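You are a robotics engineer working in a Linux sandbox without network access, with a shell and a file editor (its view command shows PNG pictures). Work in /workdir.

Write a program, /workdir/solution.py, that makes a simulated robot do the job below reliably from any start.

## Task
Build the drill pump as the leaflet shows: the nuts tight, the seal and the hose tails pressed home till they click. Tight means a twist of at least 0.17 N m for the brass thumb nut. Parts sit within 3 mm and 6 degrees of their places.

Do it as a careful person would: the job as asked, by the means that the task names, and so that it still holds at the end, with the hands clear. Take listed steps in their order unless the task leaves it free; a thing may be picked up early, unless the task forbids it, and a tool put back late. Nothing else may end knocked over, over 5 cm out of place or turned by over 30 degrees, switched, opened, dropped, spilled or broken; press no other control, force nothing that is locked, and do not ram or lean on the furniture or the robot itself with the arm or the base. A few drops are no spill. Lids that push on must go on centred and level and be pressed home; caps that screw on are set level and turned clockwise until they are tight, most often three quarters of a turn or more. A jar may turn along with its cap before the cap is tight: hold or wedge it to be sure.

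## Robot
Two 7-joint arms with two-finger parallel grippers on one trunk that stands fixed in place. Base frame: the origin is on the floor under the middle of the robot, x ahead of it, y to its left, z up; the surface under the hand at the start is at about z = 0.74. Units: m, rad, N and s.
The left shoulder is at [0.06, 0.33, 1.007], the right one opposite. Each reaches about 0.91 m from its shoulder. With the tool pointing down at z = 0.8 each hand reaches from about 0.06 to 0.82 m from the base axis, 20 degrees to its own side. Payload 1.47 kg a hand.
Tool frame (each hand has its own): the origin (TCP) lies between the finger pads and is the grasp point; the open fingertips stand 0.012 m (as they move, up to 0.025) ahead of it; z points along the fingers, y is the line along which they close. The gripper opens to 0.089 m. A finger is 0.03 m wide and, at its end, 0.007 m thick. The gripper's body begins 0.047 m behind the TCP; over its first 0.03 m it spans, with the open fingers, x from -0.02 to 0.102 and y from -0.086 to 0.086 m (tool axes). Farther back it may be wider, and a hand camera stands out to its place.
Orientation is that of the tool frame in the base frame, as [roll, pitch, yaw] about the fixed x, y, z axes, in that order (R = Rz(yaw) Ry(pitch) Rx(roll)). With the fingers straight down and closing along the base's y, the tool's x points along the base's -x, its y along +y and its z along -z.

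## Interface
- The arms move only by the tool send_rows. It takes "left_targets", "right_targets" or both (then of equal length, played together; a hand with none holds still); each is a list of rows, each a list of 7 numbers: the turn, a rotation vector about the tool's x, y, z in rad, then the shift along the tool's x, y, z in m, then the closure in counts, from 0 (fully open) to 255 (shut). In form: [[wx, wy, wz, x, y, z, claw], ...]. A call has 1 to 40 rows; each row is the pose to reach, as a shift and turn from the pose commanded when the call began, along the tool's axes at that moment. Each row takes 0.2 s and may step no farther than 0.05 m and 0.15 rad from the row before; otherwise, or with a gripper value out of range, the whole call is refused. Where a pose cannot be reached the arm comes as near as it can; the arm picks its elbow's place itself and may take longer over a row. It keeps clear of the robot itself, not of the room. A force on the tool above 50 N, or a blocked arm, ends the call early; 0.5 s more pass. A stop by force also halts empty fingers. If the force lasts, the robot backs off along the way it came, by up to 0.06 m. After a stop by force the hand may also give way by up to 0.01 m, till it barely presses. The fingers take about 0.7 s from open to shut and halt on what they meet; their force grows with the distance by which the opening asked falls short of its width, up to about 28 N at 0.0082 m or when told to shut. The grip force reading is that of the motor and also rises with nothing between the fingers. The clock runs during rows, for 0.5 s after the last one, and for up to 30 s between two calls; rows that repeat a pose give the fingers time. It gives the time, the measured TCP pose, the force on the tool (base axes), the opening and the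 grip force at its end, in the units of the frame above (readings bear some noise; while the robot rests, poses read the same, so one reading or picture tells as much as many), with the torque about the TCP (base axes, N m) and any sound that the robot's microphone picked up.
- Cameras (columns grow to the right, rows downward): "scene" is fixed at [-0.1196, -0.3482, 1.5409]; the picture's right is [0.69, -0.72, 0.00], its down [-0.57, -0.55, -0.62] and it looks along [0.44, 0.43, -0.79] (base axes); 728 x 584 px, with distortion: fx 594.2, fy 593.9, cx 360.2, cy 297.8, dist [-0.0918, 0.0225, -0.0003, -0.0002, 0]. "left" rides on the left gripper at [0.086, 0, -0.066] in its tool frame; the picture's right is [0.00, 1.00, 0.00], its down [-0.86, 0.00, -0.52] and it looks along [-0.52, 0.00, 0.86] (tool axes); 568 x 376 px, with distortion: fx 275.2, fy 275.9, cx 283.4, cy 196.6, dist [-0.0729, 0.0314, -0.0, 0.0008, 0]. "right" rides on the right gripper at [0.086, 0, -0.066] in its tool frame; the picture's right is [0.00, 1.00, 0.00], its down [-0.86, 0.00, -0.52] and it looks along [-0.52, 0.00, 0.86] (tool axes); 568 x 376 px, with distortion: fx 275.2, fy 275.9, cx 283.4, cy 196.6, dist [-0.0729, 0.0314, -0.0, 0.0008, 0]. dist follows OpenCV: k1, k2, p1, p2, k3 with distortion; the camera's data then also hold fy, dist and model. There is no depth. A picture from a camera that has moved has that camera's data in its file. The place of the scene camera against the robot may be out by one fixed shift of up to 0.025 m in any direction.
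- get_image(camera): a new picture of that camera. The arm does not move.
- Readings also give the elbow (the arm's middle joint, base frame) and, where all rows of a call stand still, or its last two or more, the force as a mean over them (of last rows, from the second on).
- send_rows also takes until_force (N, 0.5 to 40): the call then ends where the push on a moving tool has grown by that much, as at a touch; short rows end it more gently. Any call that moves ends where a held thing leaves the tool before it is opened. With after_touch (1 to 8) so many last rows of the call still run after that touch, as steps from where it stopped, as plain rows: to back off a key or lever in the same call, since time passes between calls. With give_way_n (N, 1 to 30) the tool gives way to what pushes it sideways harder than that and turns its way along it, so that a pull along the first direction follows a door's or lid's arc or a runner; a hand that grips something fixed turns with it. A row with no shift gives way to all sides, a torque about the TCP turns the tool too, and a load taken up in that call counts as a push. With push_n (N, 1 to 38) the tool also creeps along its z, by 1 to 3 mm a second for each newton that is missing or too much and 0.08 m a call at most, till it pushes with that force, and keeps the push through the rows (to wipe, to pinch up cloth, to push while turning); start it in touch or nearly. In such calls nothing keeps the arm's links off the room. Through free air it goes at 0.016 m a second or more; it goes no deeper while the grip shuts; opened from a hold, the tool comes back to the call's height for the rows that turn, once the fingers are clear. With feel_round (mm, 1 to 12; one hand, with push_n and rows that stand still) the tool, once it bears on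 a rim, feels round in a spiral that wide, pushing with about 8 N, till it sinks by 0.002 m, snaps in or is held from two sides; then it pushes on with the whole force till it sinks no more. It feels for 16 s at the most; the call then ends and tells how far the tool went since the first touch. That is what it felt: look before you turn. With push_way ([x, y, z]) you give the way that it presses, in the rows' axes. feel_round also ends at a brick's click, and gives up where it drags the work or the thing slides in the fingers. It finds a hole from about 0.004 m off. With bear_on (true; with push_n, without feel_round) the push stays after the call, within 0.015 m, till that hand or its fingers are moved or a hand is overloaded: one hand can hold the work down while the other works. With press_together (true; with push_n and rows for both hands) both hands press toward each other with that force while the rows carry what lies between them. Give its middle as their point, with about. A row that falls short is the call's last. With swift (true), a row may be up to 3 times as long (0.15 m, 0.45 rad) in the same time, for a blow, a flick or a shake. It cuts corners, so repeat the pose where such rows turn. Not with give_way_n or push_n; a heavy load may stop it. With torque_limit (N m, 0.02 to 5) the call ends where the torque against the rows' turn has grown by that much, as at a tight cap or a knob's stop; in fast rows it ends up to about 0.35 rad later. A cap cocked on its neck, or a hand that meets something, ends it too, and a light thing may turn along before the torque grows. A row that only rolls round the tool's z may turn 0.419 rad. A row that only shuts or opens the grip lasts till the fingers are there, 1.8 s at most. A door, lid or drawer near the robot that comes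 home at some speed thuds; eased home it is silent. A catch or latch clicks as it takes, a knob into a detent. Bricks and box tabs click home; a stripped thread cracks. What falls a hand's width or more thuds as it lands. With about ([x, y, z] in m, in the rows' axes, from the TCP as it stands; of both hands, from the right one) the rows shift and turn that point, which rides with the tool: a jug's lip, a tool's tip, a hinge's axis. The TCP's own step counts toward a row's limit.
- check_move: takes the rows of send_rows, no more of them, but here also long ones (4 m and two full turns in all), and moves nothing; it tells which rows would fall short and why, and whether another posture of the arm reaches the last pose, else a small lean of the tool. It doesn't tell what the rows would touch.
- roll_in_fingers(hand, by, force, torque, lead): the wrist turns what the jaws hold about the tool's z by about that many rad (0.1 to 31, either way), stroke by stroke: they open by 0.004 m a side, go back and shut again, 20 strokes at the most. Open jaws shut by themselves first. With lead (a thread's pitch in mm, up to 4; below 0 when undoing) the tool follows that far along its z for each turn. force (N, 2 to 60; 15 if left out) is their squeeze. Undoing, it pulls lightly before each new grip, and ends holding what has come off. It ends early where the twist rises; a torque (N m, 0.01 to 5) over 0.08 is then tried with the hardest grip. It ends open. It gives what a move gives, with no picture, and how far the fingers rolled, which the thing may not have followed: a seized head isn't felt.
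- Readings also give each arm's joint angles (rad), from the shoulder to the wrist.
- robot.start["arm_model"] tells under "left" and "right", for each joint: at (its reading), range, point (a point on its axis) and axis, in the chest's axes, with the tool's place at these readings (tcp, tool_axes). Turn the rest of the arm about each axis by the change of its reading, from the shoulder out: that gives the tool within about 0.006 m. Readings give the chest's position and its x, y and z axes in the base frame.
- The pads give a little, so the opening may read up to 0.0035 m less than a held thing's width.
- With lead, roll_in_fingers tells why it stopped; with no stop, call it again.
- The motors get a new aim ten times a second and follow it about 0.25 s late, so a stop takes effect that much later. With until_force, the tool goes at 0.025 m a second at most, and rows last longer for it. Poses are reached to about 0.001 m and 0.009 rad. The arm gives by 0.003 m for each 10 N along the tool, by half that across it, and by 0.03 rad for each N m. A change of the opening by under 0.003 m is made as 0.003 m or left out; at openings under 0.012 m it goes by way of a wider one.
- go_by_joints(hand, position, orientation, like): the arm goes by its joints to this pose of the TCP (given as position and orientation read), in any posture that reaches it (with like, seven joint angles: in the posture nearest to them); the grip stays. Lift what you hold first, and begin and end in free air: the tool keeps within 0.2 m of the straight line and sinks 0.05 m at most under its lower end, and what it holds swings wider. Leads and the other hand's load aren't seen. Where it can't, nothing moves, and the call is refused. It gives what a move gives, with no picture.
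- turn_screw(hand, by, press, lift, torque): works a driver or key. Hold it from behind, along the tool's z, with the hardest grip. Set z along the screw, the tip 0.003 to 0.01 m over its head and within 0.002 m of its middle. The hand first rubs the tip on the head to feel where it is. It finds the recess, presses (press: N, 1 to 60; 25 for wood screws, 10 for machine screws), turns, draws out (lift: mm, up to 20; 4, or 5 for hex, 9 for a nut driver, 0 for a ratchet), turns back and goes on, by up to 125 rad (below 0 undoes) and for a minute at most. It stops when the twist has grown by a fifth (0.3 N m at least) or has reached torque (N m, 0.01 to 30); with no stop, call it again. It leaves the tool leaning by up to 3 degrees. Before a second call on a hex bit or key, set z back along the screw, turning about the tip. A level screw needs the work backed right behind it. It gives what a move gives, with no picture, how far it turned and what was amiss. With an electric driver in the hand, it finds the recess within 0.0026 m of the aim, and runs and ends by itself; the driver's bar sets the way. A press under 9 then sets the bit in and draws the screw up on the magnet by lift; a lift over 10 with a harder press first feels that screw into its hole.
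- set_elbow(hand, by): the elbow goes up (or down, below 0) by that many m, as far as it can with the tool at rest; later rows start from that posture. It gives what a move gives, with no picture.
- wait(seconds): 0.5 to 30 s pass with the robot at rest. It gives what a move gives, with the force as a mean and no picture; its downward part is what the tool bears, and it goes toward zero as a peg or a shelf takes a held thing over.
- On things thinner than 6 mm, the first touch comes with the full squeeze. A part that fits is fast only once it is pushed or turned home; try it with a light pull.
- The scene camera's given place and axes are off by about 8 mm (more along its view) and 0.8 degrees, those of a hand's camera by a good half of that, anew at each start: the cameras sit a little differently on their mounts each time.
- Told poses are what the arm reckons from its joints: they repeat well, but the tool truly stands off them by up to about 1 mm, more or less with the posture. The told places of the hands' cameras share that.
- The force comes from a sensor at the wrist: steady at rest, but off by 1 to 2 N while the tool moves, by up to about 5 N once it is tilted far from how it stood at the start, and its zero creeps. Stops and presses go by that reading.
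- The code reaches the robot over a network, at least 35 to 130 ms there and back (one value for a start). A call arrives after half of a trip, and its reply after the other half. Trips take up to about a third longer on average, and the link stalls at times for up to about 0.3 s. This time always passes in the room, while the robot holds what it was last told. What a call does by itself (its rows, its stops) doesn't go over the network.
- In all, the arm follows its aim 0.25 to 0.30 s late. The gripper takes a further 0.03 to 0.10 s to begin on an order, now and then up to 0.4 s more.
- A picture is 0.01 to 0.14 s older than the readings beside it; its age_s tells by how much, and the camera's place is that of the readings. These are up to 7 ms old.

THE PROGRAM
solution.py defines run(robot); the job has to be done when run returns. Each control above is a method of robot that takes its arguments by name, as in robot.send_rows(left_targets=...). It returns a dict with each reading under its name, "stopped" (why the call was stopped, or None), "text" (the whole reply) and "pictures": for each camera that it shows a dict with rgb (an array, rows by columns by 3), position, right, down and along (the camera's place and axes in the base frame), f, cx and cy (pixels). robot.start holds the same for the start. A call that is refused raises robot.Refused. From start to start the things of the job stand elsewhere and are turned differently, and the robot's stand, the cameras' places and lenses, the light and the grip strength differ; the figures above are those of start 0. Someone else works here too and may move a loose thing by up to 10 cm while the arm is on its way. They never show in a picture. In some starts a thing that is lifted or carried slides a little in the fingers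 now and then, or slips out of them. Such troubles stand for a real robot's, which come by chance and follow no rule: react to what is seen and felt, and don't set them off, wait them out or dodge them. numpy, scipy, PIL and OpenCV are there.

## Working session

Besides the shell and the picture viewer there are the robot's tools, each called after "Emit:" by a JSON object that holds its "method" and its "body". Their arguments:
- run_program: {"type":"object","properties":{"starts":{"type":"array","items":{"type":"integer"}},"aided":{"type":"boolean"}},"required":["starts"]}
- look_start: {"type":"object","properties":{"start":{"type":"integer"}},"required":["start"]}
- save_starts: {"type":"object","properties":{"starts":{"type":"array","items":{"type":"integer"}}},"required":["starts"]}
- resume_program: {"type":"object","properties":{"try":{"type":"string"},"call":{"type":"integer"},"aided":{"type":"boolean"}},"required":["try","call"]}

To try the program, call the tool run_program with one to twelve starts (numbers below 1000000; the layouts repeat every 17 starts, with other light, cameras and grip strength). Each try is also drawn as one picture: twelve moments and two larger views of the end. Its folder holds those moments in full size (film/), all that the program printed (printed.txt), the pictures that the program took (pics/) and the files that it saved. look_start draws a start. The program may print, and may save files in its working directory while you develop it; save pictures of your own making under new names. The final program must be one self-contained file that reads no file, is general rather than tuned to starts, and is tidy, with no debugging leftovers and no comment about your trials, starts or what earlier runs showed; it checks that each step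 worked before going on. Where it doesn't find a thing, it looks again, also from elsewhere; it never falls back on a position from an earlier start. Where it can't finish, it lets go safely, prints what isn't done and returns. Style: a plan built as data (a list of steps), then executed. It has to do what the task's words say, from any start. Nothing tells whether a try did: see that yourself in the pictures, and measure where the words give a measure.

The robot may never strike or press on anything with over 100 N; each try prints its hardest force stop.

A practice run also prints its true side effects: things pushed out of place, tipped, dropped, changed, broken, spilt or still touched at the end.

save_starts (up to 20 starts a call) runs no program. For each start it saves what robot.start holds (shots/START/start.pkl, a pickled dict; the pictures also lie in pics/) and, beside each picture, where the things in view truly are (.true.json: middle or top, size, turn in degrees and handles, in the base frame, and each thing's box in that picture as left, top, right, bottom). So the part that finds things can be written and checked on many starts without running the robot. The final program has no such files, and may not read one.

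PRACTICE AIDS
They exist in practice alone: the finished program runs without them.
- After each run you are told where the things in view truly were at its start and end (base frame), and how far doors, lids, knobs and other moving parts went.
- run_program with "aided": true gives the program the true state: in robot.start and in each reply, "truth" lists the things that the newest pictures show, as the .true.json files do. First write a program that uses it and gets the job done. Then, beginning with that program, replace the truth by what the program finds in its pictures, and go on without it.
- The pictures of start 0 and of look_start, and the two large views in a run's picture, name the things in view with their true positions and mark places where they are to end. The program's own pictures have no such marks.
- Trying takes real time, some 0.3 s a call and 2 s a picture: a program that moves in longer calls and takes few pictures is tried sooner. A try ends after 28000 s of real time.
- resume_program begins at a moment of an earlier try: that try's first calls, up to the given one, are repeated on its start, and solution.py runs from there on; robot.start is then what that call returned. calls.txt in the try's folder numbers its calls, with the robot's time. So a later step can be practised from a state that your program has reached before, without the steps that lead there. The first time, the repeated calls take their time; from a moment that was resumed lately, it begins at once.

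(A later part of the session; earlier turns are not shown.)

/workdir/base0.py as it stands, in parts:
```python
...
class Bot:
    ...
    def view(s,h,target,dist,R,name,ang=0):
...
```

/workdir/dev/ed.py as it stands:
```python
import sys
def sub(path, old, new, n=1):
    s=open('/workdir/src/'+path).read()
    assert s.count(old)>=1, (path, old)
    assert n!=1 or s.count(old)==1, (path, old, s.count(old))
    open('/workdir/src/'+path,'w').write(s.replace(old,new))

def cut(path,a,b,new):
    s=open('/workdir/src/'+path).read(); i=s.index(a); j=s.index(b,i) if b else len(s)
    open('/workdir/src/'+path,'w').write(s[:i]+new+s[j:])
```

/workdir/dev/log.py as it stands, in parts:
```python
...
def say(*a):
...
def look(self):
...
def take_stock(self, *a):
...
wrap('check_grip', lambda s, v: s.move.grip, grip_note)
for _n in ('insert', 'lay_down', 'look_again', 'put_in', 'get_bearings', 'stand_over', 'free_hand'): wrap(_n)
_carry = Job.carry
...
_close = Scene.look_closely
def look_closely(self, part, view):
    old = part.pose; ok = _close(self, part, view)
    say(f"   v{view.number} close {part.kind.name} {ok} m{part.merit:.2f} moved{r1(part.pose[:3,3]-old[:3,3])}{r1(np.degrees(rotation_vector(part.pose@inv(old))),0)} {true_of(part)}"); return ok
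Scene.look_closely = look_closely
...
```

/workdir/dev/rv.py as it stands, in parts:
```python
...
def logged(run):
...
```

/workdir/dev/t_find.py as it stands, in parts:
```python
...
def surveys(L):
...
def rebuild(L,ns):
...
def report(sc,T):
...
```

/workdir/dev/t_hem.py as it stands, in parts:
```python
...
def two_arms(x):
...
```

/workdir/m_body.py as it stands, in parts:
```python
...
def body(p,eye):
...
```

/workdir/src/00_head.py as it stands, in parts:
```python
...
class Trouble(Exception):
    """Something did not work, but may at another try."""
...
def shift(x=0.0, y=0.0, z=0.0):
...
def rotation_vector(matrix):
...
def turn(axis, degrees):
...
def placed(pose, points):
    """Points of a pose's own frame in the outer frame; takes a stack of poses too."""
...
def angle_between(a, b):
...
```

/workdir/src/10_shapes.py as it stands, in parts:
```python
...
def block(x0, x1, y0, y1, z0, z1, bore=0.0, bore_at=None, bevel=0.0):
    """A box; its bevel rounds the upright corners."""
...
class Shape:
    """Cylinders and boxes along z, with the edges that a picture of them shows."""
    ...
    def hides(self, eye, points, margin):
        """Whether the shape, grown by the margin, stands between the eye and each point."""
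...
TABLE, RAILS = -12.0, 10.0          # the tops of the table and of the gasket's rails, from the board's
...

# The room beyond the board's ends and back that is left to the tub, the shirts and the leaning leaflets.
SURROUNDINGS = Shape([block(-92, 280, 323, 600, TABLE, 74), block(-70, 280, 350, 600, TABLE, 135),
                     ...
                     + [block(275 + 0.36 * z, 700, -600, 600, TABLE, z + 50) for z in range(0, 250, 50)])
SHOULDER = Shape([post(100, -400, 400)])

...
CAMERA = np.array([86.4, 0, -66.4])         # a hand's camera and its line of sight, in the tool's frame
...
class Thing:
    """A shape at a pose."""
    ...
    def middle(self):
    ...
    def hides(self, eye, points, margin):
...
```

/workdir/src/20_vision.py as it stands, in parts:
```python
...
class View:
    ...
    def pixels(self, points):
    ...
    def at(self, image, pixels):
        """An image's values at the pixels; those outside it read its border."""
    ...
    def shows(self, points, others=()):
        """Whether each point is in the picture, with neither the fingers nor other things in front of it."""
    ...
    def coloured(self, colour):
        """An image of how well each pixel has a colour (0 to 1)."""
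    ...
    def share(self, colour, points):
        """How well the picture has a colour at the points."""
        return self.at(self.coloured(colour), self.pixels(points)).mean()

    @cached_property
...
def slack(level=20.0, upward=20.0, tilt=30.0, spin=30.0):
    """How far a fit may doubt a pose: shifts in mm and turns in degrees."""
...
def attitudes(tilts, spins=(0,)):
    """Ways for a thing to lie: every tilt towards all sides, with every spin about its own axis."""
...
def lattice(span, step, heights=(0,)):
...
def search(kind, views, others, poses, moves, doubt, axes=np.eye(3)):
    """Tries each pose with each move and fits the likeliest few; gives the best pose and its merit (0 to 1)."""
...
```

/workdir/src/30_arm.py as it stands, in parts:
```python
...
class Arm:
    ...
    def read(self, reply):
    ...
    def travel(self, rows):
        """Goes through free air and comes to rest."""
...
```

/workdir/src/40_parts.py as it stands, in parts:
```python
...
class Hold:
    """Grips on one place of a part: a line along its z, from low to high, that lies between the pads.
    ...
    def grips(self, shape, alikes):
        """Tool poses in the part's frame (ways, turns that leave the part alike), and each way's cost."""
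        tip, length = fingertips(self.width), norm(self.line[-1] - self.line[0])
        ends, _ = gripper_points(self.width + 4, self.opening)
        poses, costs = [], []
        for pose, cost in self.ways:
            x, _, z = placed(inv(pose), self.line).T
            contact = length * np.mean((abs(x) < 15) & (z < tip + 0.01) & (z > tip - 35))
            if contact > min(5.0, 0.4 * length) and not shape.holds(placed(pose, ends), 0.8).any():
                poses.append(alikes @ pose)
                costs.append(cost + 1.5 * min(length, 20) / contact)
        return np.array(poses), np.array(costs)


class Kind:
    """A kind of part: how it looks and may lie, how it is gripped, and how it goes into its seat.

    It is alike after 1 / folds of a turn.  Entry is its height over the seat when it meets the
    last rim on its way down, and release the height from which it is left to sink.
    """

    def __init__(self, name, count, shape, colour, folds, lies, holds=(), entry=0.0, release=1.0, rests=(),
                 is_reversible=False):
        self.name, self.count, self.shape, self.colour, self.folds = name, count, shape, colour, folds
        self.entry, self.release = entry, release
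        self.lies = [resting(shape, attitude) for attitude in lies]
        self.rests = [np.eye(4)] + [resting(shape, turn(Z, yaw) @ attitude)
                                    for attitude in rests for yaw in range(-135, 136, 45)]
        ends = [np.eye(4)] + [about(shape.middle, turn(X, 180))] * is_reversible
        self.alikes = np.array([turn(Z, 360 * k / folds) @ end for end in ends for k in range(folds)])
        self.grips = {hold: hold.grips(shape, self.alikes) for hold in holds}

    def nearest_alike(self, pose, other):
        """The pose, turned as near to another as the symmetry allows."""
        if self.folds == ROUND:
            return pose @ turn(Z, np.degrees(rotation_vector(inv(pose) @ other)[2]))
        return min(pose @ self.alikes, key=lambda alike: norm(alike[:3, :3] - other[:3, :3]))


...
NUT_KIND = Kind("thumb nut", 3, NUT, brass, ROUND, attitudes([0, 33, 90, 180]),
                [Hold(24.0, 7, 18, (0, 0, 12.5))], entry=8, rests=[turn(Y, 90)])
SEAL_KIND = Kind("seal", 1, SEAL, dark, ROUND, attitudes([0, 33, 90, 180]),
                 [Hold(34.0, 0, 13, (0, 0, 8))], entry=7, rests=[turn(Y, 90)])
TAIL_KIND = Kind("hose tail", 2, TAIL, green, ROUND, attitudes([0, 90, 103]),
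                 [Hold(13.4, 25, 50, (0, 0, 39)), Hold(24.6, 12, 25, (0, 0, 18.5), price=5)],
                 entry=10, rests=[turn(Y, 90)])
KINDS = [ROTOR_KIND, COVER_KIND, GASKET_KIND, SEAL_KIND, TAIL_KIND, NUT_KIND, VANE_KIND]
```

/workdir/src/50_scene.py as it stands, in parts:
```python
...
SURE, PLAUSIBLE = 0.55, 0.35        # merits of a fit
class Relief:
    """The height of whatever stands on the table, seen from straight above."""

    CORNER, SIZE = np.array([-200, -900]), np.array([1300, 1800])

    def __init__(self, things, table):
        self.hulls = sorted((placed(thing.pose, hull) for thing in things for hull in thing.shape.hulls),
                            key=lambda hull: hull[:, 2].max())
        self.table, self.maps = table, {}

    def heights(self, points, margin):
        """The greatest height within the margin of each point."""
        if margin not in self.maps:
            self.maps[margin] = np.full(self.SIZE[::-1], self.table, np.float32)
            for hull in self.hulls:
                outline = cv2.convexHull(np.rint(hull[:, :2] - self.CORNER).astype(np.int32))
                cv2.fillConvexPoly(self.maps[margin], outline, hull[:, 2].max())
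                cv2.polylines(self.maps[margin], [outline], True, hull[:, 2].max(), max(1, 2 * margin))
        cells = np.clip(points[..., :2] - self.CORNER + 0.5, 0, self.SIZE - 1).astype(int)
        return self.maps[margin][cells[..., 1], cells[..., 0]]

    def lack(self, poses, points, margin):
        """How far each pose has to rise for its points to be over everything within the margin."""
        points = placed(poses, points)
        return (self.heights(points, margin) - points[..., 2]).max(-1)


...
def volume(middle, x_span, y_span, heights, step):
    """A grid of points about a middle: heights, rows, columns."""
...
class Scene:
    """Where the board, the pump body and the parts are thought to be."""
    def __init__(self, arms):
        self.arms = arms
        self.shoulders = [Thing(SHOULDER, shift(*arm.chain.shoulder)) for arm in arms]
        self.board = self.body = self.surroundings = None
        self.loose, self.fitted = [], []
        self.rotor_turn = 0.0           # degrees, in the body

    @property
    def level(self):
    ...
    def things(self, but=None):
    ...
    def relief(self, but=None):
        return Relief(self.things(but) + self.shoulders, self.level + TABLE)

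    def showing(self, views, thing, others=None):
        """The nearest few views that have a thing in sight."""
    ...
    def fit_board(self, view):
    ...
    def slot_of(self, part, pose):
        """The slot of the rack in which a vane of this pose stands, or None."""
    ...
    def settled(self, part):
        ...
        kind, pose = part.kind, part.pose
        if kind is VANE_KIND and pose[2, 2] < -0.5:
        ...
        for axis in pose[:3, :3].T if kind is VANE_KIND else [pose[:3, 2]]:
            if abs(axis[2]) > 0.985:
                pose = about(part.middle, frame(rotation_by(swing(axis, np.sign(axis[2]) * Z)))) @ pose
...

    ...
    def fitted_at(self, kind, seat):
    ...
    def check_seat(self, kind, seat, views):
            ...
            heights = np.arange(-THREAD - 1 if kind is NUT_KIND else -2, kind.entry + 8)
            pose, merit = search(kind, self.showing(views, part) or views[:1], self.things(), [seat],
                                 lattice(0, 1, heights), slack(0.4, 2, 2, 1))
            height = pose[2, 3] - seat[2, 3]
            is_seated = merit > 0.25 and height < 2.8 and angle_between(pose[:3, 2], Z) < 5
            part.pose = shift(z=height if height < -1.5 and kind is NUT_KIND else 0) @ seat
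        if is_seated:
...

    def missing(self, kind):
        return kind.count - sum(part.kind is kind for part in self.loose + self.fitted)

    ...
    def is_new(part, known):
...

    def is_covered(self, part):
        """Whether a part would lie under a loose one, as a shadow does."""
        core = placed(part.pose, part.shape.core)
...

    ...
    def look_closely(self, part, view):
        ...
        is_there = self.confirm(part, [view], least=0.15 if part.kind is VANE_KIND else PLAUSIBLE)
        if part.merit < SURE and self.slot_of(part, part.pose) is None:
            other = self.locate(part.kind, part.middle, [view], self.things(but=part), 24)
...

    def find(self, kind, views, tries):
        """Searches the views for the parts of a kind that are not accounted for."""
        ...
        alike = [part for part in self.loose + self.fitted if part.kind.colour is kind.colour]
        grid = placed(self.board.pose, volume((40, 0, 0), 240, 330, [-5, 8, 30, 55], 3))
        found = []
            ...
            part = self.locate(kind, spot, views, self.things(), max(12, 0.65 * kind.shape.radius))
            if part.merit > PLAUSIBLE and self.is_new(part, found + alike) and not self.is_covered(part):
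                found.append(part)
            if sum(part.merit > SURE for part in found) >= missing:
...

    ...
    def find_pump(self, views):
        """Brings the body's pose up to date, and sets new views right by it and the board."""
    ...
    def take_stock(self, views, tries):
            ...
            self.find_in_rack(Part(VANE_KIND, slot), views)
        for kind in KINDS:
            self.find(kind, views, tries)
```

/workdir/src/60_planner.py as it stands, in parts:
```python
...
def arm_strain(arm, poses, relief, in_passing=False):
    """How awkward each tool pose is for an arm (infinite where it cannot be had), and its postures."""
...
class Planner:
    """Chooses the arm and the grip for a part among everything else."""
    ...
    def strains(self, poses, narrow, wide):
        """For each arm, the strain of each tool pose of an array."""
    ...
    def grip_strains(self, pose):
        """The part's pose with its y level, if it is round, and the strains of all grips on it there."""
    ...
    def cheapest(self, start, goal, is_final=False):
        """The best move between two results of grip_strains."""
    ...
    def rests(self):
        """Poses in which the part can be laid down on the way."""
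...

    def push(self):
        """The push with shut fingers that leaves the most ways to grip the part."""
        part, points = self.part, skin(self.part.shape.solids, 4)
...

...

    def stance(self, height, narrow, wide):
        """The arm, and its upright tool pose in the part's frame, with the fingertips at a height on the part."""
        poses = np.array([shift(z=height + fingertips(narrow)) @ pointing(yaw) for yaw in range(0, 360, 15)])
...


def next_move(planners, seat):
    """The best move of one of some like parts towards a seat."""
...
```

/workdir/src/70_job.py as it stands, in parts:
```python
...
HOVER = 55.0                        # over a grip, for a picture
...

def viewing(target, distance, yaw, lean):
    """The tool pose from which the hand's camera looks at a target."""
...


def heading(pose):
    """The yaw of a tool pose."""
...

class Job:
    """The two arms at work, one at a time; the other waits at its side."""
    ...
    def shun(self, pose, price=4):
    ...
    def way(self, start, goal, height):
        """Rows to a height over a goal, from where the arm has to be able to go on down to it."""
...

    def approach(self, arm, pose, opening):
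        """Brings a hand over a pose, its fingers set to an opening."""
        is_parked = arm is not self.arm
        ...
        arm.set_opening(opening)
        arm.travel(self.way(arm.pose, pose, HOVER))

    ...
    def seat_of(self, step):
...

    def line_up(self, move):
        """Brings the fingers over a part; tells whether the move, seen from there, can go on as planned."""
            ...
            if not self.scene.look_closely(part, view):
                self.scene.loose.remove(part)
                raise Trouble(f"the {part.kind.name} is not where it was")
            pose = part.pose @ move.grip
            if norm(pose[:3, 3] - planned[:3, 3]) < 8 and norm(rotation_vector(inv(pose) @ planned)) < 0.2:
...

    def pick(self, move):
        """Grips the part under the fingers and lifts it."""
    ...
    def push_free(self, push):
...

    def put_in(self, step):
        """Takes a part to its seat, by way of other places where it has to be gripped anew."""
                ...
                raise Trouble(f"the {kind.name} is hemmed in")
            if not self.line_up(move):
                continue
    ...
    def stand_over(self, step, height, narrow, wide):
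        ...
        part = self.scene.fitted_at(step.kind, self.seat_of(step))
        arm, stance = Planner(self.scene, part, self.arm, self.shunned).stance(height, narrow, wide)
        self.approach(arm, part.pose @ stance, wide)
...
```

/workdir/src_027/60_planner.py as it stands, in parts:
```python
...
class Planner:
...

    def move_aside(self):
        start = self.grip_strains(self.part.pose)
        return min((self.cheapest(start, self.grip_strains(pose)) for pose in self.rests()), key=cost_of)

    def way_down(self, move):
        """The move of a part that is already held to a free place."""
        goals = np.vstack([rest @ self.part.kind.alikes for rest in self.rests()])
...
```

View /workdir/start0/pics/000_scene.png

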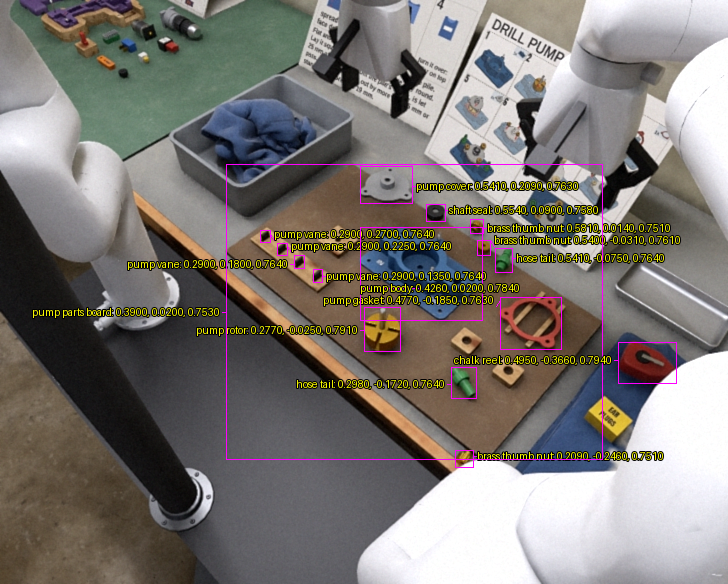

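```bash
cd /workdir; cat dev/rv.py; cat dev/t_hem.py; cat dev/t_plan.py; cat dev/t_mem.py; cat dev/lg.sh
```

```text
# replay of logged views
exec(open('/workdir/dev/data.py').read())
KN={k.name:k for k in KINDS}
def logged(run):
    return pickle.load(open(glob.glob(f'/workdir/runs/{run}/views.pkl')[0],'rb'))
def restore(x):
    a=FakeArm(x['hand']); a.pose,a.width,a.mount,a.white_balance=x['pose'],x['width'],x['mount'],x['wb']; a.chain=Chain(ST,x['hand'])
    v=View(x['picture'],a); sc=Scene([a])
    if x['body'] is not None:
        sc.set_up(x['body']); sc.board.pose=sc.surroundings.pose=x['board']
    sc.loose=[Part(KN[n],p) for n,p in x['loose']]; sc.fitted=[Part(KN[n],p) for n,p in x['fitted']]
    held=Part(KN[x['held'][0]],a.pose@inv(x['held'][1])) if x['held'] else None
    return v,sc,held
if __name__=='__main__' and sys.argv[0].endswith('rv.py'):
    L=logged(sys.argv[1]); ims=[]; mode=os.environ.get('M','')
    for n in sys.argv[2:]:
        x=L[int(n)]; v,sc,held=restore(x)
        th=[] if 'n' in mode else [t for t in [sc.body,held]+sc.fitted+sc.loose if t]
        z=float(os.environ.get('Z',0))
        im=draw(v,th,zoom=z,half=int(200/z),centre=placed(x['pose'],np.array([[0,0,float(os.environ.get('D',55))]]))[0]) if z else draw(v,th)
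        cv2.putText(im,n,(4,16),0,0.6,(255,255,0),2); ims.append(im)
    sheet(ims,min(len(ims),3 if z else 2))
# plan from the last logged scene of runs
exec(open('/workdir/dev/rv.py').read())
def two_arms(x):
    v,sc,held=restore(x); arms=[]
    for h in('left','right'):
        a=FakeArm(h); a.chain=Chain(ST,h); a.side=1 if h=='left' else -1; arms.append(a)
    sc.arms=arms; sc.shoulders=[Thing(SHOULDER, shift(*arm.chain.shoulder)) for arm in arms]; return sc
if sys.argv[0].endswith('t_hem.py'):
  for run in sys.argv[1:]:
    sc=two_arms(logged(run)[-1]); seat=sc.body.pose@turn(Z,180)@shift(19.8,0,16)
    for p in [p for p in sc.loose if p.kind is VANE_KIND]:
        p.pose=sc.settled(p); t0=time.time()
        pl=Planner(sc,p,sc.arms[0],[]); _,st=pl.grip_strains(p.pose)
        print(run,np.round(p.middle),np.round(p.pose[2,:3],2),[(h.width,[int(np.isfinite(s).sum()) for s in d.values()]) for h,d in st.items()],'into %.1f'%pl.move_into(seat).cost,'towards %.1f'%pl.move_towards(seat).cost,'spots',np.round(pl.free_spots())[:,:2].tolist(),'%.1fs'%(time.time()-t0))
exec(open('/workdir/dev/data.py').read())
for k in KINDS: print(k.name,[g[0].shape[:2] for g in k.grips.values()],end='; ')
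print([len(p) for p in gripper_points(24,36)])
SEATS=[(ROTOR_KIND,shift(z=7))]+[(VANE_KIND,turn(Z,90*k)@shift(19.1,0,16)) for k in range(4)]+[(GASKET_KIND,shift(z=40)),(COVER_KIND,shift(z=43))]+[(NUT_KIND,shift(*a,56)) for a in STUDS]+[(SEAL_KIND,shift(z=59))]+[(TAIL_KIND,shift(*a,30)) for a in PORTS]
def desc(P): return 't%.0f/r%.0f'%(angle_between(P[:3,2],-Z),np.degrees(np.arcsin(abs(P[2,1]))))
for s in map(int,sys.argv[1:]):
    sc,V,T=scene_of(s); arm=sc.arms[0]; line=''; t0=time.time()
    for a in sc.arms: a.ROW_SHIFT,a.ROW_TURN=Arm.ROW_SHIFT,Arm.ROW_TURN; a.rows=lambda *x,a=a,**k:Arm.rows(a,*x,**k)
    for kind,seat in SEATS:
        for _ in range(3):
            try: m=next_move([Planner(sc,p,arm,[]) for p in sc.loose if p.kind is kind],sc.body.pose@seat); direct=m.is_final; part=m.part
            except Trouble as x: line+=f'[{kind.name} FAIL ] '; break
            arm=m.arm; pts=np.vstack([*gripper_points(round(m.hold.width),round(m.hold.width)),placed(inv(m.grip),skin(part.shape.solids,8))])
            rows=way_across(arm,sc.relief(but=part),part.pose@m.grip,m.goal@m.grip,pts)
            if m.cost>9 or not direct or rows is None: line+='%s %s %.1f %s>%s%s%s; '%(part.kind.name.split()[-1],arm.hand[0],m.cost,desc(part.pose@m.grip),desc(m.goal@m.grip),'' if direct else ' REST',' NOWAY' if rows is None else '')
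            if rows is None and os.environ.get('DBG'):
                print(part.kind.name,arm.hand,np.round(part.middle),np.round(m.goal[:3,3])); A=arm_strain
                def arm_strain(*a):
                    st,an=A(*a); print(np.round(a[1][0,2,3]),np.round(st[::3],1),'\n',np.round(an[::3,[4,5,6]].T,1)); return st,an
                way_across(arm,sc.relief(but=part),part.pose@m.grip,m.goal@m.grip,pts); arm_strain=A
            part.pose=m.goal
            if direct: break
        sc.loose.remove(part); sc.fitted.append(part); part.pose=sc.body.pose@seat@shift(z=-6*(kind is NUT_KIND))
    print(s%17,line,'%.0fs'%(time.time()-t0),flush=True)
import resource
exec(open('/workdir/dev/t_find.py').read())
def mem(s): print(s,resource.getrusage(resource.RUSAGE_SELF).ru_maxrss//1024,'MB',flush=True)
mem('import'); L=logged('030_start35'); mem('log')
sc,V,T=rebuild(L,surveys(L)[0]); mem('views'); sc.find_pump(V); sc.take_stock(V,12); mem('stock')
for kind,seat in((VANE_KIND,shift(19,0,16)),(NUT_KIND,shift(46,0,56)),(TAIL_KIND,shift(0,76,30))):
    P=[Planner(sc,p,sc.arms[0],[]) for p in sc.loose if p.kind is kind]; t0=time.time()
    for p in P: p.move_towards(sc.body.pose@seat)
    mem(kind.name+' %.0fs'%(time.time()-t0)); P[0].push(); mem('push %.0fs'%(time.time()-t0))
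#!/bin/sh
# lg.sh RUN FROM_PATTERN [lines]
sed -n "/$2/,\$p" /workdir/runs/$1/log.txt | grep -v 'on purpose\|seat .* None err\[-\?[0-9][0-9]\|rotor turn\|stock .*\[\] missing \[\]\|stopped in row . (.*left the tool;' | sed 's/; the commanded.*//; s/the [a-z]* tool went since the first touch/went/; s/ j3 [-0-9.]*//; s/TROUBLE in \([a-z_]*\) the [a-z]* arm did not get through.*left the tool/SLIP \1/; s/slid\[-\?0.0, -\?0.0, -\?0.0\]\[-\?0.0, -\?0.0, -\?0.0\]//; s/\.[0-9]\([],]\)/\1/g; s/ F\[[^]]*\]//; s/^ *//' | cut -c1-140 | head -${3:-60}
```

```bash
cd /workdir; cp -r src src_030; cat > /tmp/e1.py <<'EOF'
exec(open('/workdir/dev/ed.py').read())
# 1 memory
sub('50_scene.py', "CORNER, SIZE = np.array([-200, -900]), np.array([1300, 1800])", "CORNER, SIZE = np.array([-100, -700]), np.array([1000, 1400])")
sub('50_scene.py', '''        points = placed(poses, points)
        return (self.heights(points, margin) - points[..., 2]).max(-1)
''', '''        if poses.ndim > 2 and len(poses) > 200:
            return np.concatenate([self.lack(half, points, margin) for half in np.array_split(poses, 2)])
        points = placed(poses, points)
        return (self.heights(points, margin) - points[..., 2]).max(-1)
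''')
# 2 colour at the seat
sub('20_vision.py', '''        """How well the picture has a colour at the points."""
        return self.at(self.coloured(colour), self.pixels(points)).mean()
''', '''        """How well the picture has a colour at the points."""
        return self.at(self.coloured(colour), self.pixels(points)).sum() / max(1, len(points))
''')
sub('50_scene.py', '''            pose, merit = search(kind, self.showing(views, part) or views[:1], self.things(), [seat],
                                 lattice(0, 1, heights), slack(0.4, 2, 2, 1))
            height = pose[2, 3] - seat[2, 3]
            is_seated = merit > 0.25 and height < 2.8 and angle_between(pose[:3, 2], Z) < 5
''', '''            views = self.showing(views, part) or views[:1]
            pose, merit = search(kind, views, self.things(), [seat], lattice(0, 1, heights), slack(0.4, 2, 2, 1))
            height, core = pose[2, 3] - seat[2, 3], placed(pose, kind.shape.core)
            hue = max(view.share(kind.colour, core[view.shows(core, self.things())]) for view in views)
            is_seated = merit > 0.25 and hue > 0.15 and height < 2.8 and angle_between(pose[:3, 2], Z) < 5
''')
# 3 grips past the widest place
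sub('40_parts.py', '''            contact = length * np.mean((abs(x) < 15) & (z < tip + 0.01) & (z > tip - 35))
''', '''            past = max(0, 3 - self.dip) * abs(x[-1] - x[0]) / length        # the tips have to pass the widest place
            contact = length * np.mean((abs(x) < 15) & (z < tip + 0.01 - past) & (z > tip - 35))
''')
sub('70_job.py', '''        self.scene.loose.remove(part)
        self.move = move._replace(grip=inv(part.pose) @ arm.pose)
''', '''        self.shun(pose, 2)          # should the part be left behind, another grip comes first
        self.scene.loose.remove(part)
        self.move = move._replace(grip=inv(part.pose) @ arm.pose)
''')
# 5 snapping
sub('50_scene.py', "if abs(axis[2]) > 0.985:", "if abs(axis[2]) > np.cos(3.2 / max(18, part.shape.radius)):")
# 6 lengthwise holds, cocked tails
sub('40_parts.py', '''class Kind:
''', '''def end_to_end(length, radius):
    """The hold on both faces of a round part that lies on its side."""
    return Hold(length, -radius, radius, (0, 0, 0), [0, 180], [0], price=2, axes=shift(z=length / 2) @ turn(X, 90))


class Kind:
''')
sub('40_parts.py', "[Hold(24.0, 7, 18, (0, 0, 12.5))], entry=8,", "[Hold(24.0, 7, 18, (0, 0, 12.5)), end_to_end(18.0, 7)], entry=8,")
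sub('40_parts.py', "attitudes([0, 90, 103]),", "attitudes([0, 15, 30, 90, 103]),")
sub('40_parts.py', "Hold(24.6, 12, 25, (0, 0, 18.5), price=5)],", "Hold(24.6, 12, 25, (0, 0, 18.5), price=5), end_to_end(50.0, 6)],")
sub('60_planner.py', '''    def push(self):
''', '''    def move_aside(self):
        start = self.grip_strains(self.part.pose)
        return min((self.cheapest(start, self.grip_strains(pose)) for pose in self.rests()), key=cost_of)

    def push(self):
''')
# 7 leaflets
cut('10_shapes.py', "# The room beyond the board's ends", "SHOULDER =", '''# The room beyond the board's ends that is left to the tub and the shirts, and that of the leaflets behind their foot.
SURROUNDINGS = Shape([block(-92, 280, 323, 600, TABLE, 74), block(-70, 280, 350, 600, TABLE, 135),
                      block(-175, 280, -600, -318, TABLE, 60)])
LEAFLETS = Shape([block(0.36 * z, 425, -600, 600, TABLE, z + 50) for z in range(0, 250, 50)])
FOOT = 275.0                        # the nearest that the leaflets stand to the board's middle
''')
sub('50_scene.py', '''        return Relief(self.things(but) + self.shoulders, self.level + TABLE)
''', '''        leaflets = Thing(LEAFLETS, self.board.pose @ shift(self.foot))
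        return Relief(self.things(but) + self.shoulders + [leaflets], self.level + TABLE)
''')
sub('50_scene.py', '''        self.rotor_turn = 0.0           # degrees, in the body
''', '''        self.rotor_turn = 0.0           # degrees, in the body
        self.foot = FOOT                # the leaflets stand behind all parts
''')
sub('50_scene.py', '''    def missing(self, kind):
''', '''    def rear(self, part):
        """How far a part reaches behind the board's middle."""
        return placed(inv(self.board.pose) @ part.pose, part.shape.corners)[:, 0].max()

    def missing(self, kind):
''')
sub('50_scene.py', "volume((40, 0, 0), 240, 330, [-5, 8, 30, 55], 3))", "volume((75, 0, 0), 276, 330, [-5, 8, 30, 55], 3))")
sub('50_scene.py', '''            if part.merit > PLAUSIBLE and self.is_new(part, found + alike) and not self.is_covered(part):
''', '''            least = PLAUSIBLE if self.rear(part) < FOOT else SURE       # the leaflets have pictures of the parts
            if part.merit > least and self.is_new(part, found + alike) and not self.is_covered(part):
''')
sub('50_scene.py', '''        for kind in KINDS:
            self.find(kind, views, tries)
''', '''        for kind in KINDS:
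            self.find(kind, views, tries)
        self.foot = max([self.foot] + [self.rear(part) + 4 for part in self.loose])
''')
EOF
python /tmp/e1.py; cat dev/data.py; cat dev/t_find.py
```

```text
import pickle,glob,json,sys,time,os
for f in sorted(glob.glob('/workdir/src/*.py')): exec(compile(open(f).read(),f,'exec'))
from PIL import Image
class FakeArm:
    def __init__(s,h): s.hand=h; s.mount=np.eye(4); s.white_balance=np.ones(3)
def load(start):
    d=glob.glob(f'/workdir/runs/0[12][019]_start{start}/data.pkl')[0]; D=pickle.load(open(d,'rb'))
    arms={h:FakeArm(h) for h in('left','right')}; V=[]; T=[]
    for x in D:
        a=arms[x['hand']]; a.pose=x['pose']; a.width=x['width']; v=View(x['picture'],a); v.tag=x['tag']; V.append(v)
        for t in x['truth'] or []:
            if 'centre' in t and not any(u['name']==t['name'] and norm(np.subtract(u['centre'],t['centre']))<.015 for u in T): T.append(t)
    return arms,V,T
def draw(view,things,others=(),zoom=1,half=None,centre=None):
    img=view.picture['rgb']; c=np.array([284,188.]) if centre is None else view.pixels(np.array([centre],float))[0]
    hs=np.array([284,188]) if half is None else np.array([half,half])
    M=np.array([[zoom,0,zoom*(hs[0]-c[0])],[0,zoom,zoom*(hs[1]-c[1])]],float); im=cv2.warpAffine(img,M,tuple(int(x) for x in 2*hs*zoom),flags=cv2.INTER_CUBIC)
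    for t in things:
        _,px,n=view.outline(t,[o for o in list(things)+list(others) if o is not t]); off,cl=view.nearest_edges(px,n,1.5)
        for p,o,k in zip(px@M[:,:2].T+M[:,2],off,cl): cv2.circle(im,(int(p[0]*16),int(p[1]*16)),14,(255,0,255) if abs(o)<.8 and k>.5 else (0,255,255),-1,cv2.LINE_AA,4)
    return im
def sheet(ims,cols,out='/workdir/v/a.png'):
    ims=list(ims)
    while len(ims)%cols: ims.append(ims[0]*0)
    Image.fromarray(np.vstack([np.hstack(ims[i:i+cols]) for i in range(0,len(ims),cols)])).save(out)
ST=pickle.load(open('/workdir/shots/0/start.pkl','rb'))
def scene_of(s,loose=True):
    arms,V,T=load(s); b,bo,m,L=pickle.load(open(f'/workdir/dev/found{s}.pkl','rb'))
    for h,a in arms.items(): a.chain=Chain(ST,h); a.mount,a.white_balance=m[h]; a.side=1 if h=='left' else -1
    sc=Scene(list(arms.values())); sc.set_up(b); sc.board.pose=sc.surroundings.pose=bo
    if loose: sc.loose=[Part([k for k in KINDS if k.name==n][0],p) for n,p in L]
    return sc,V,T
# re-runs the logged surveys; prints parts that are misplaced
exec(open('/workdir/dev/rv.py').read())
def surveys(L):
    out=[]; cur=[]
    for n,x in enumerate(L):
        if x['tag'] in('get_bearings','look_again') and len(cur)<(11 if x['tag']=='get_bearings' else 10): cur.append(n)
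        else:
            if cur: out.append(cur)
            cur=[n] if x['tag']=='look_again' else []
    return out+[cur]*bool(cur)
def rebuild(L,ns):
    last=L[min(ns[-1]+1,len(L)-1)]; arms={}
    for h in('left','right'):
        y=next((y for y in L[11:] if y['hand']==h),None)
        if y is None: return None
        a=arms[h]=FakeArm(h); a.mount,a.white_balance,a.chain=y['mount'],y['wb'],Chain(ST,h)
    V=[]; T=[]
    for n in ns:
        x=L[n]; a=arms[x['hand']]; a.pose,a.width=x['pose'],x['width']; V.append(View(x['picture'],a))
        for t in x['truth']:
            if 'centre' in t and not any(u['name']==t['name'] and norm(np.subtract(u['centre'],t['centre']))<.015 for u in T): T.append(t)
    sc=Scene(list(arms.values())); sc.set_up(last['body']); sc.board.pose=sc.surroundings.pose=last['board']
    sc.fitted=[Part(KN[k],p) for k,p in last['fitted']]
    return sc,V,T
def report(sc,T):
    line=''
    for p in sc.loose:
        c=placed(p.pose,np.array([[0,0,p.shape.middle[2]]]))[0]; t=min((t for t in T if p.kind.name in t['name']),key=lambda t:norm(1000*np.array(t['centre'])-c),default=None)
        if t is None: line+=f' [{p.kind.name} untold]'; continue
        d=norm(1000*np.array(t['centre'])-c); tilt=angle_between(p.pose[:3,2],Z)
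        if d>(10 if p.kind in(COVER_KIND,GASKET_KIND) else 4.5) or abs(tilt-t['tilt'])>10: line+=f" [{p.kind.name[-5:]} d{d:.0f} tilt{tilt:.0f}/{t['tilt']} m{p.merit:.2f}]"
    return line+''.join(' MISSING '+k.name for k in KINDS if sc.missing(k))
if sys.argv[0].endswith('t_find.py'):
  for run in sorted(sum((glob.glob('/workdir/runs/'+a+'*') for a in sys.argv[1:]),[])):
    L=logged(run.split('/')[-1])
    for ns in surveys(L)[:int(os.environ.get('N',3))]:
        r=rebuild(L,ns)
        if r is None: continue
        sc,V,T=r; t0=time.time(); sc.find_pump(V); sc.take_stock(V,12)
        print(run[-11:],ns[0],report(sc,T),'%.0fs'%(time.time()-t0),flush=True)
```

```bash
cd /workdir; cat > /tmp/e2.py <<'EOF'
exec(open('/workdir/dev/ed.py').read())
# helpers move to the planner's file
s=open('/workdir/src/70_job.py').read(); i=s.index('def viewing('); j=s.index('class Job:')
helpers=s[i:j]; open('/workdir/src/70_job.py','w').write(s[:i]+s[j:])
sub('60_planner.py', 'def arm_strain(', helpers+'def arm_strain(')
sub('60_planner.py', '''    def stance(self, height, narrow, wide):
''', '''    def side_view(self, move):
        """The best tool pose for a picture of the part from the side of its grip; None where there is none."""
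        yaw, opening = heading(self.part.pose @ move.grip), round(move.hold.opening)
        sides = np.array([-120, -90, -60, 60, 90, 120])
        poses = np.array([viewing(self.part.middle, 175, yaw + side, 10) for side in sides])
        costs = self.strains(poses, opening, opening)[move.arm] + abs(abs(sides) - 90) / 30
        core = placed(self.part.pose, self.part.shape.core)
        for thing in self.scene.things(but=self.part):
            costs += [10 * thing.hides(eye, core, 0).mean() for eye in placed(poses, CAMERA[None])[:, 0]]
        return poses[costs.argmin()] if np.isfinite(costs.min()) else None

    def stance(self, height, narrow, wide):
''')
sub('70_job.py', '''    def approach(self, arm, pose, opening):
''', '''    def approach(self, arm, pose, opening, height=HOVER):
''')
sub('70_job.py', "arm.travel(self.way(arm.pose, pose, HOVER))", "arm.travel(self.way(arm.pose, pose, height))")
cut('70_job.py', "    def line_up(self, move):", "    def pick(self, move):", '''    def planner(self, part):
        return Planner(self.scene, part, self.arm, self.shunned)

    def see_tilt(self, move):
        """Looks at a part from the side, since a picture from over its grip does not tell how it slopes."""
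        pose = self.planner(move.part).side_view(move)
        if pose is not None:
            with suppress(NoWay):
                self.approach(move.arm, pose, move.hold.opening, 0)
                self.scene.look_closely(move.part, self.arm.look(), doubt_tilt=True)

    def line_up(self, move):
        """Brings the fingers over a part; tells whether the move, seen from there, can go on as planned."""
        part, planned = move.part, move.part.pose @ move.grip

        def is_as_planned():
            pose = part.pose @ move.grip
            return norm(pose[:3, 3] - planned[:3, 3]) < 8 and norm(rotation_vector(inv(pose) @ planned)) < 0.15

        if part.pose[2, 2] < 0.999:
            self.see_tilt(move)
        if not is_as_planned():
            return False
        try:
            self.approach(move.arm, part.pose @ move.grip, move.hold.opening)
            view = self.arm.look()
            self.scene.fit_board(view)
            if not self.scene.look_closely(part, view):
                self.scene.loose.remove(part)
                raise Trouble(f"the {part.kind.name} is not where it was")
            self.way(part.pose @ move.grip, move.goal @ move.grip, 20)
        except NoWay:
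            return False
        return is_as_planned()

''')
sub('50_scene.py', '''    def look_closely(self, part, view):
''', '''    def look_closely(self, part, view, doubt_tilt=False):
''')
sub('50_scene.py', "if part.merit < SURE and self.slot_of(part, part.pose) is None:", "if (doubt_tilt or part.merit < SURE) and self.slot_of(part, part.pose) is None:")
cut('70_job.py', "    def put_in(self, step):", "            if not self.line_up(move):", '''    def choose_move(self, step):
        """The best move of a part for the step, or of one that is in its way; a part that is hemmed in is pushed."""
        scene, kind = self.scene, step.kind
        planners = [self.planner(part) for part in scene.loose if part.kind is kind]
        if not planners:
            raise Trouble(f"no loose {kind.name} is in sight")
        move = next_move(planners, self.seat_of(step))
        if np.isinf(move.cost):
            neighbours = {other for planner in planners for other in scene.neighbours(planner.part)}
            move = min([move] + [self.planner(other).move_aside() for other in neighbours], key=cost_of)
        if np.isinf(move.cost):
            push = min((planner.push() for planner in planners), key=cost_of)
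            if np.isfinite(push.cost):
                self.push_free(push)
            raise Trouble(f"the {kind.name} is hemmed in")
        return move

    def put_in(self, step):
        """Takes a part to its seat, by way of other places where it has to be gripped anew."""
        scene, kind = self.scene, step.kind
        for _ in range(12):
            if scene.fitted_at(kind, self.seat_of(step)):
                return
            move = self.choose_move(step)
''')
sub('70_job.py', "Planner(self.scene, part, self.arm, self.shunned).stance(", "self.planner(part).stance(")
sub('50_scene.py', '''    def is_covered(self, part):
''', '''    def neighbours(self, part):
        """The loose parts that leave a finger no room beside a part."""
        return [other for other in self.loose if other is not part
                and norm(other.middle - part.middle) < other.shape.radius + part.shape.radius + 20]

    def is_covered(self, part):
''')
s=open('/workdir/dev/log.py').read()
s=s.replace("def look_closely(self, part, view):\n    old = part.pose; ok = _close(self, part, view)\n    say(f\"   v{view.number} close {","def look_closely(self, part, view, **k):\n    old = part.pose; ok = _close(self, part, view, **k)\n    say(f\"   v{view.number} {'side' if k else 'close'} {")
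s=s.replace("for _n in ('insert', 'lay_down',","for _n in ('insert', 'see_tilt', 'choose_move', 'lay_down',")
open('/workdir/dev/log.py','w').write(s)
EOF
python /tmp/e2.py; ./build.sh "[]"; export OMP_NUM_THREADS=1; (python dev/t_plan.py 18 19 20 21 22 23 24 25 26 > /tmp/p1.txt 2>&1 &) ; python dev/t_plan.py 27 28 29 30 31 32 33 34 > /tmp/p2.txt 2>&1; sleep 20; cat /tmp/p1.txt /tmp/p2.txt
```

```text
1864 solution.py
rotor [(216, 4), (70, 4)]; cover [(56, 3)]; gasket [(8, 3)]; seal [(277, 24)]; hose tail [(172, 24), (296, 24), (40, 24)]; thumb nut [(296, 24), (40, 24)]; vane [(60, 4), (65, 4), (440, 4), (192, 4)]; [1256, 1134]
1 nut l 12.4 t15/r0>t15/r0 REST; nut l inf t46/r0>t135/r0 NOWAY; tail l 9.8 t59/r0>t45/r0; tail l 13.8 t15/r1>t0/r0 REST;  63s
2 tail l 15.3 t29/r0>t60/r0 REST;  34s
3 tail r 16.4 t18/r11>t15/r0 REST;  37s
4 nut l 9.4 t29/r0>t60/r0; tail r 11.0 t28/r0>t60/r0;  33s
5 tail r 10.5 t29/r0>t60/r0; tail l 11.5 t29/r0>t60/r0;  71s
6 tail l 11.4 t2/r2>t0/r0 REST;  36s
7 tail r 9.8 t30/r0>t60/r0;  14s
8 tail r 9.1 t46/r0>t45/r0; tail r 15.3 t19/r12>t0/r0 REST;  32s
9 vane r 9.1 t0/r0>t0/r0; nut l 13.4 t16/r0>t15/r0 REST; tail l 10.3 t45/r0>t45/r0; tail l 11.8 t1/r1>t15/r0 REST;  75s
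rotor [(216, 4), (70, 4)]; cover [(56, 3)]; gasket [(8, 3)]; seal [(277, 24)]; hose tail [(172, 24), (296, 24), (40, 24)]; thumb nut [(296, 24), (40, 24)]; vane [(60, 4), (65, 4), (440, 4), (192, 4)]; [1256, 1134]
10 nut l 13.2 t1/r0>t0/r0 REST; tail r 10.5 t29/r0>t60/r0;  40s
11 tail r 13.2 t11/r11>t15/r0 REST;  31s
12 tail l 12.2 t12/r0>t0/r0 REST; tail l 13.5 t2/r0>t15/r0 REST;  79s
13 tail l 9.0 t44/r0>t45/r0;  13s
14 vane r 9.2 t0/r0>t0/r0; tail r 11.4 t1/r1>t15/r0 REST;  33s
15 tail l 9.1 t30/r0>t60/r0; tail l 12.5 t0/r0>t0/r0 REST;  35s
16 tail l 11.5 t0/r0>t0/r0 REST; tail l 11.8 t1/r1>t0/r0 REST;  75s
0 nut r 11.6 t1/r1>t0/r0 REST; nut l 17.5 t15/r15>t0/r0 REST; tail l 11.1 t29/r0>t60/r0; tail l 11.9 t1/r1>t15/r0 REST;  103s
```

```bash
cd /workdir; python - <<'EOF'
s=open('dev/t_plan.py').read()
s=s.replace("sc.body.pose@seat); direct=m.is_final; part=m.part\n","sc.body.pose@seat); direct=m.is_final; part=m.part\n            except Trouble as x: pass\n            try:\n                if np.isinf(m.cost):\n                    m=min([m]+[Planner(sc,o,arm,[]).move_aside() for p in sc.loose if p.kind is kind for o in sc.neighbours(p)],key=cost_of); direct=False; part=m.part; line+='ASIDE '\n")
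s=s.replace("for _ in range(3):","for _ in range(5):")
open('dev/t_plan.py','w').write(s)
EOF
export OMP_NUM_THREADS=1; (python dev/t_plan.py 18 > /tmp/p1.txt 2>&1 &) ; cat > /tmp/t35.py <<'EOF'
exec(open('/workdir/dev/t_hem.py').read())
sc=two_arms(logged('030_start35')[-1])
for p in sc.loose:
    print(p.kind.name,np.round(p.middle),np.round(p.pose[:3,2],2))
    pl=Planner(sc,p,sc.arms[0],[]); _,st=pl.grip_strains(p.pose)
    m=pl.move_aside(); print('   ',[(h.width,[int(np.isfinite(s).sum()) for s in d.values()]) for h,d in st.items()],'aside %.1f'%m.cost,m.hold.width,[o.kind.name for o in sc.neighbours(p)], pl.side_view(m) is not None)
EOF
python /tmp/t35.py; sleep 40; cat /tmp/p1.txt
```

```text
seal [664. 147. 754.] [0.48 0.   0.88]
    [(34.0, [52, 20])] aside 6.1 34.0 [] True
hose tail [304. -84. 752.] [ 0.6  -0.8   0.01]
    [(13.4, [2, 2]), (24.6, [23, 40]), (50.0, [0, 0])] aside 10.5 24.6 ['hose tail'] True
hose tail [ 334. -130.  764.] [ 0.97  0.18 -0.18]
    [(13.4, [19, 11]), (24.6, [123, 64]), (50.0, [43, 47])] aside 5.0 13.4 ['hose tail', 'thumb nut'] True
thumb nut [ 310. -157.  752.] [-1.    0.05 -0.01]
    [(24.0, [0, 0]), (18.0, [0, 0])] aside inf 24.0 ['hose tail'] True
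```

```bash
cd /workdir; export OMP_NUM_THREADS=1; (N=1 python dev/t_find.py 030_start3 > /tmp/f1.txt 2>&1 &); N=1 timeout 560 python dev/t_find.py 030_start4[0-3] 030_start4[56]; cat /tmp/f1.txt
```

```text
030_start40 0  22s
030_start41 0  27s
030_start42 0  24s
030_start43 0  14s
030_start45 0  13s
030_start46 0  19s
030_start35 0  28s
030_start36 0  19s
030_start37 0  MISSING seal 31s
030_start38 0  19s
030_start39 0  15s
```

```bash
cd /workdir; cat /tmp/p1.txt; grep -n stock runs/030_start37/log.txt | cut -c1-200; cat runs/030_start37/printed.txt | head; grep -n stock runs/030_start39/log.txt | cut -c1-200 | head -20
```

```text
rotor [(216, 4), (70, 4)]; cover [(56, 3)]; gasket [(8, 3)]; seal [(277, 24)]; hose tail [(172, 24), (296, 24), (40, 24)]; thumb nut [(296, 24), (40, 24)]; vane [(60, 4), (65, 4), (440, 4), (192, 4)]; [1256, 1134]
1 nut l 12.4 t15/r0>t15/r0 REST; ASIDE tail l 5.6 t14/r0>t0/r0 REST; tail l 10.8 t30/r0>t60/r0; tail l 13.8 t15/r1>t0/r0 REST;  139s
2:   stock [525.4, -79.9, 752.8] tilt0.0 yaw-0.1 [] missing []
The pump is built.
real 1672
2:   stock [424.8, -30.5, 753.1] tilt0.0 yaw0.0 [] missing []
96:   stock [424.7, -32.5, 753.3] tilt0.0 yaw-1.1 [] missing ['hose tail']
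109:   stock [424.2, -32.5, 752.7] tilt0.1 yaw-1.2 [] missing ['hose tail']
112:   stock [424.8, -32.2, 753.5] tilt0.0 yaw-1.1 [] missing ['hose tail']
115:   stock [424.7, -32.2, 753.3] tilt0.0 yaw-1.1 [] missing ['hose tail']
118:   stock [425.1, -32.4, 753.0] tilt0.0 yaw-1.2 [] missing ['hose tail']
121:   stock [424.6, -32.3, 753.2] tilt0.0 yaw-1.2 [] missing ['hose tail']
124:   stock [424.5, -32.8, 753.2] tilt0.0 yaw-1.1 [] missing ['hose tail']
127:   stock [425.0, -32.6, 753.5] tilt0.0 yaw-1.2 [] missing ['hose tail']
131:   stock [424.7, -32.3, 752.7] tilt0.0 yaw-1.2 [] missing ['hose tail']
134:   stock [424.7, -32.5, 753.7] tilt0.0 yaw-1.1 [] missing ['hose tail']
```

```bash
cd /workdir; export OMP_NUM_THREADS=1; cat > /tmp/t37.py <<'EOF'
exec(open('/workdir/dev/t_find.py').read())
def spots(run,k,kind):
    L=logged(run); sc,V,T=rebuild(L,surveys(L)[k]); sc.find_pump(V)
    print([ (t['name'],np.round(1000*np.array(t['centre'])-sc.board.pose[:3,3]).tolist(),t['tilt']) for t in T if kind.name in t['name']])
    _l=Scene.locate
    def locate(self,k,spot,*a):
        p=_l(self,k,spot,*a)
        if k is kind: print('  ',np.round(spot-sc.board.pose[:3,3]),'%.2f'%p.merit,np.round(p.middle-sc.board.pose[:3,3]),round(angle_between(p.pose[:3,2],Z)))
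        return p
    Scene.locate=locate; sc.take_stock(V,12); Scene.locate=_l; print(report(sc,T),sc.foot); return sc
spots('030_start37',0,SEAL_KIND); sc=spots('030_start39',1,TAIL_KIND); spots('030_start39',2,TAIL_KIND)
for a in sc.arms: a.side=1 if a.hand=='left' else -1
for p in sc.loose:
    pl=Planner(sc,p,sc.arms[0],[]); _,st=pl.grip_strains(p.pose); m=pl.move_aside()
    print(p.kind.name,np.round(p.middle),np.round(p.pose[:3,2],2),[(h.width,[int(np.isfinite(s).sum()) for s in d.values()]) for h,d in st.items()],'aside %.1f'%m.cost,m.hold.width)
EOF
python /tmp/t37.py
```

```text
[('shaft seal', [-41.0, 282.0, 6.0], 0)]
   [ 219. -156.   -5.] 0.32 [ 220. -156.    1.] 100
   [ 324. -102.   55.] 0.17 [331. -94.   3.] 32
   [ 222. -177.   -5.] 0.26 [ 230. -171.   -5.] 0
   [ 351. -130.   30.] 0.17 [ 362. -139.    5.] 89
   [291. 183.  55.] 0.01 [278. 193.   6.] 84
   [-96.  -3.   8.] 0.21 [-94.  -0.  18.] 94
   [ 339. -225.   55.] 0.19 [ 324. -216.    2.] 31
   [351. 185.  55.] 0.21 [352. 191.   5.] 90
   [ 237. -282.   -5.] 0.26 [ 238. -270.    3.] 35
   [ 321. -144.   55.] 0.14 [ 332. -140.    3.] 32
   [150. 207.   8.] 0.20 [153. 213.  15.] 36
   [ 159. -330.   -5.] 0.00 [ 159. -330.   -5.] 0
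 MISSING seal 275.0
[('hose tail', [325.0, -65.0, -1.0], 102), ('hose tail', [-113.0, -124.0, 12.0], 90)]
   [-120. -129.    8.] 0.62 [-114. -124.   12.] 91
   [318. -69.   8.] 0.58 [325. -66.   0.] 101
 342.5871715917627
[('hose tail', [324.0, -65.0, -1.0], 102), ('hose tail', [37.0, 74.0, 53.0], 0)]
   [315. -69.   8.] 0.56 [323. -65.   0.] 102
 340.8073387753558
hose tail [ 274. -154.  765.] [ 0.68  0.74 -0.01] [(13.4, [49, 22]), (24.6, [122, 30]), (50.0, [89, 118])] aside 4.6 50.0
hose tail [713. -95. 753.] [-0.13  0.97 -0.2 ] [(13.4, [0, 0]), (24.6, [0, 0]), (50.0, [0, 0])] aside inf 13.4
```

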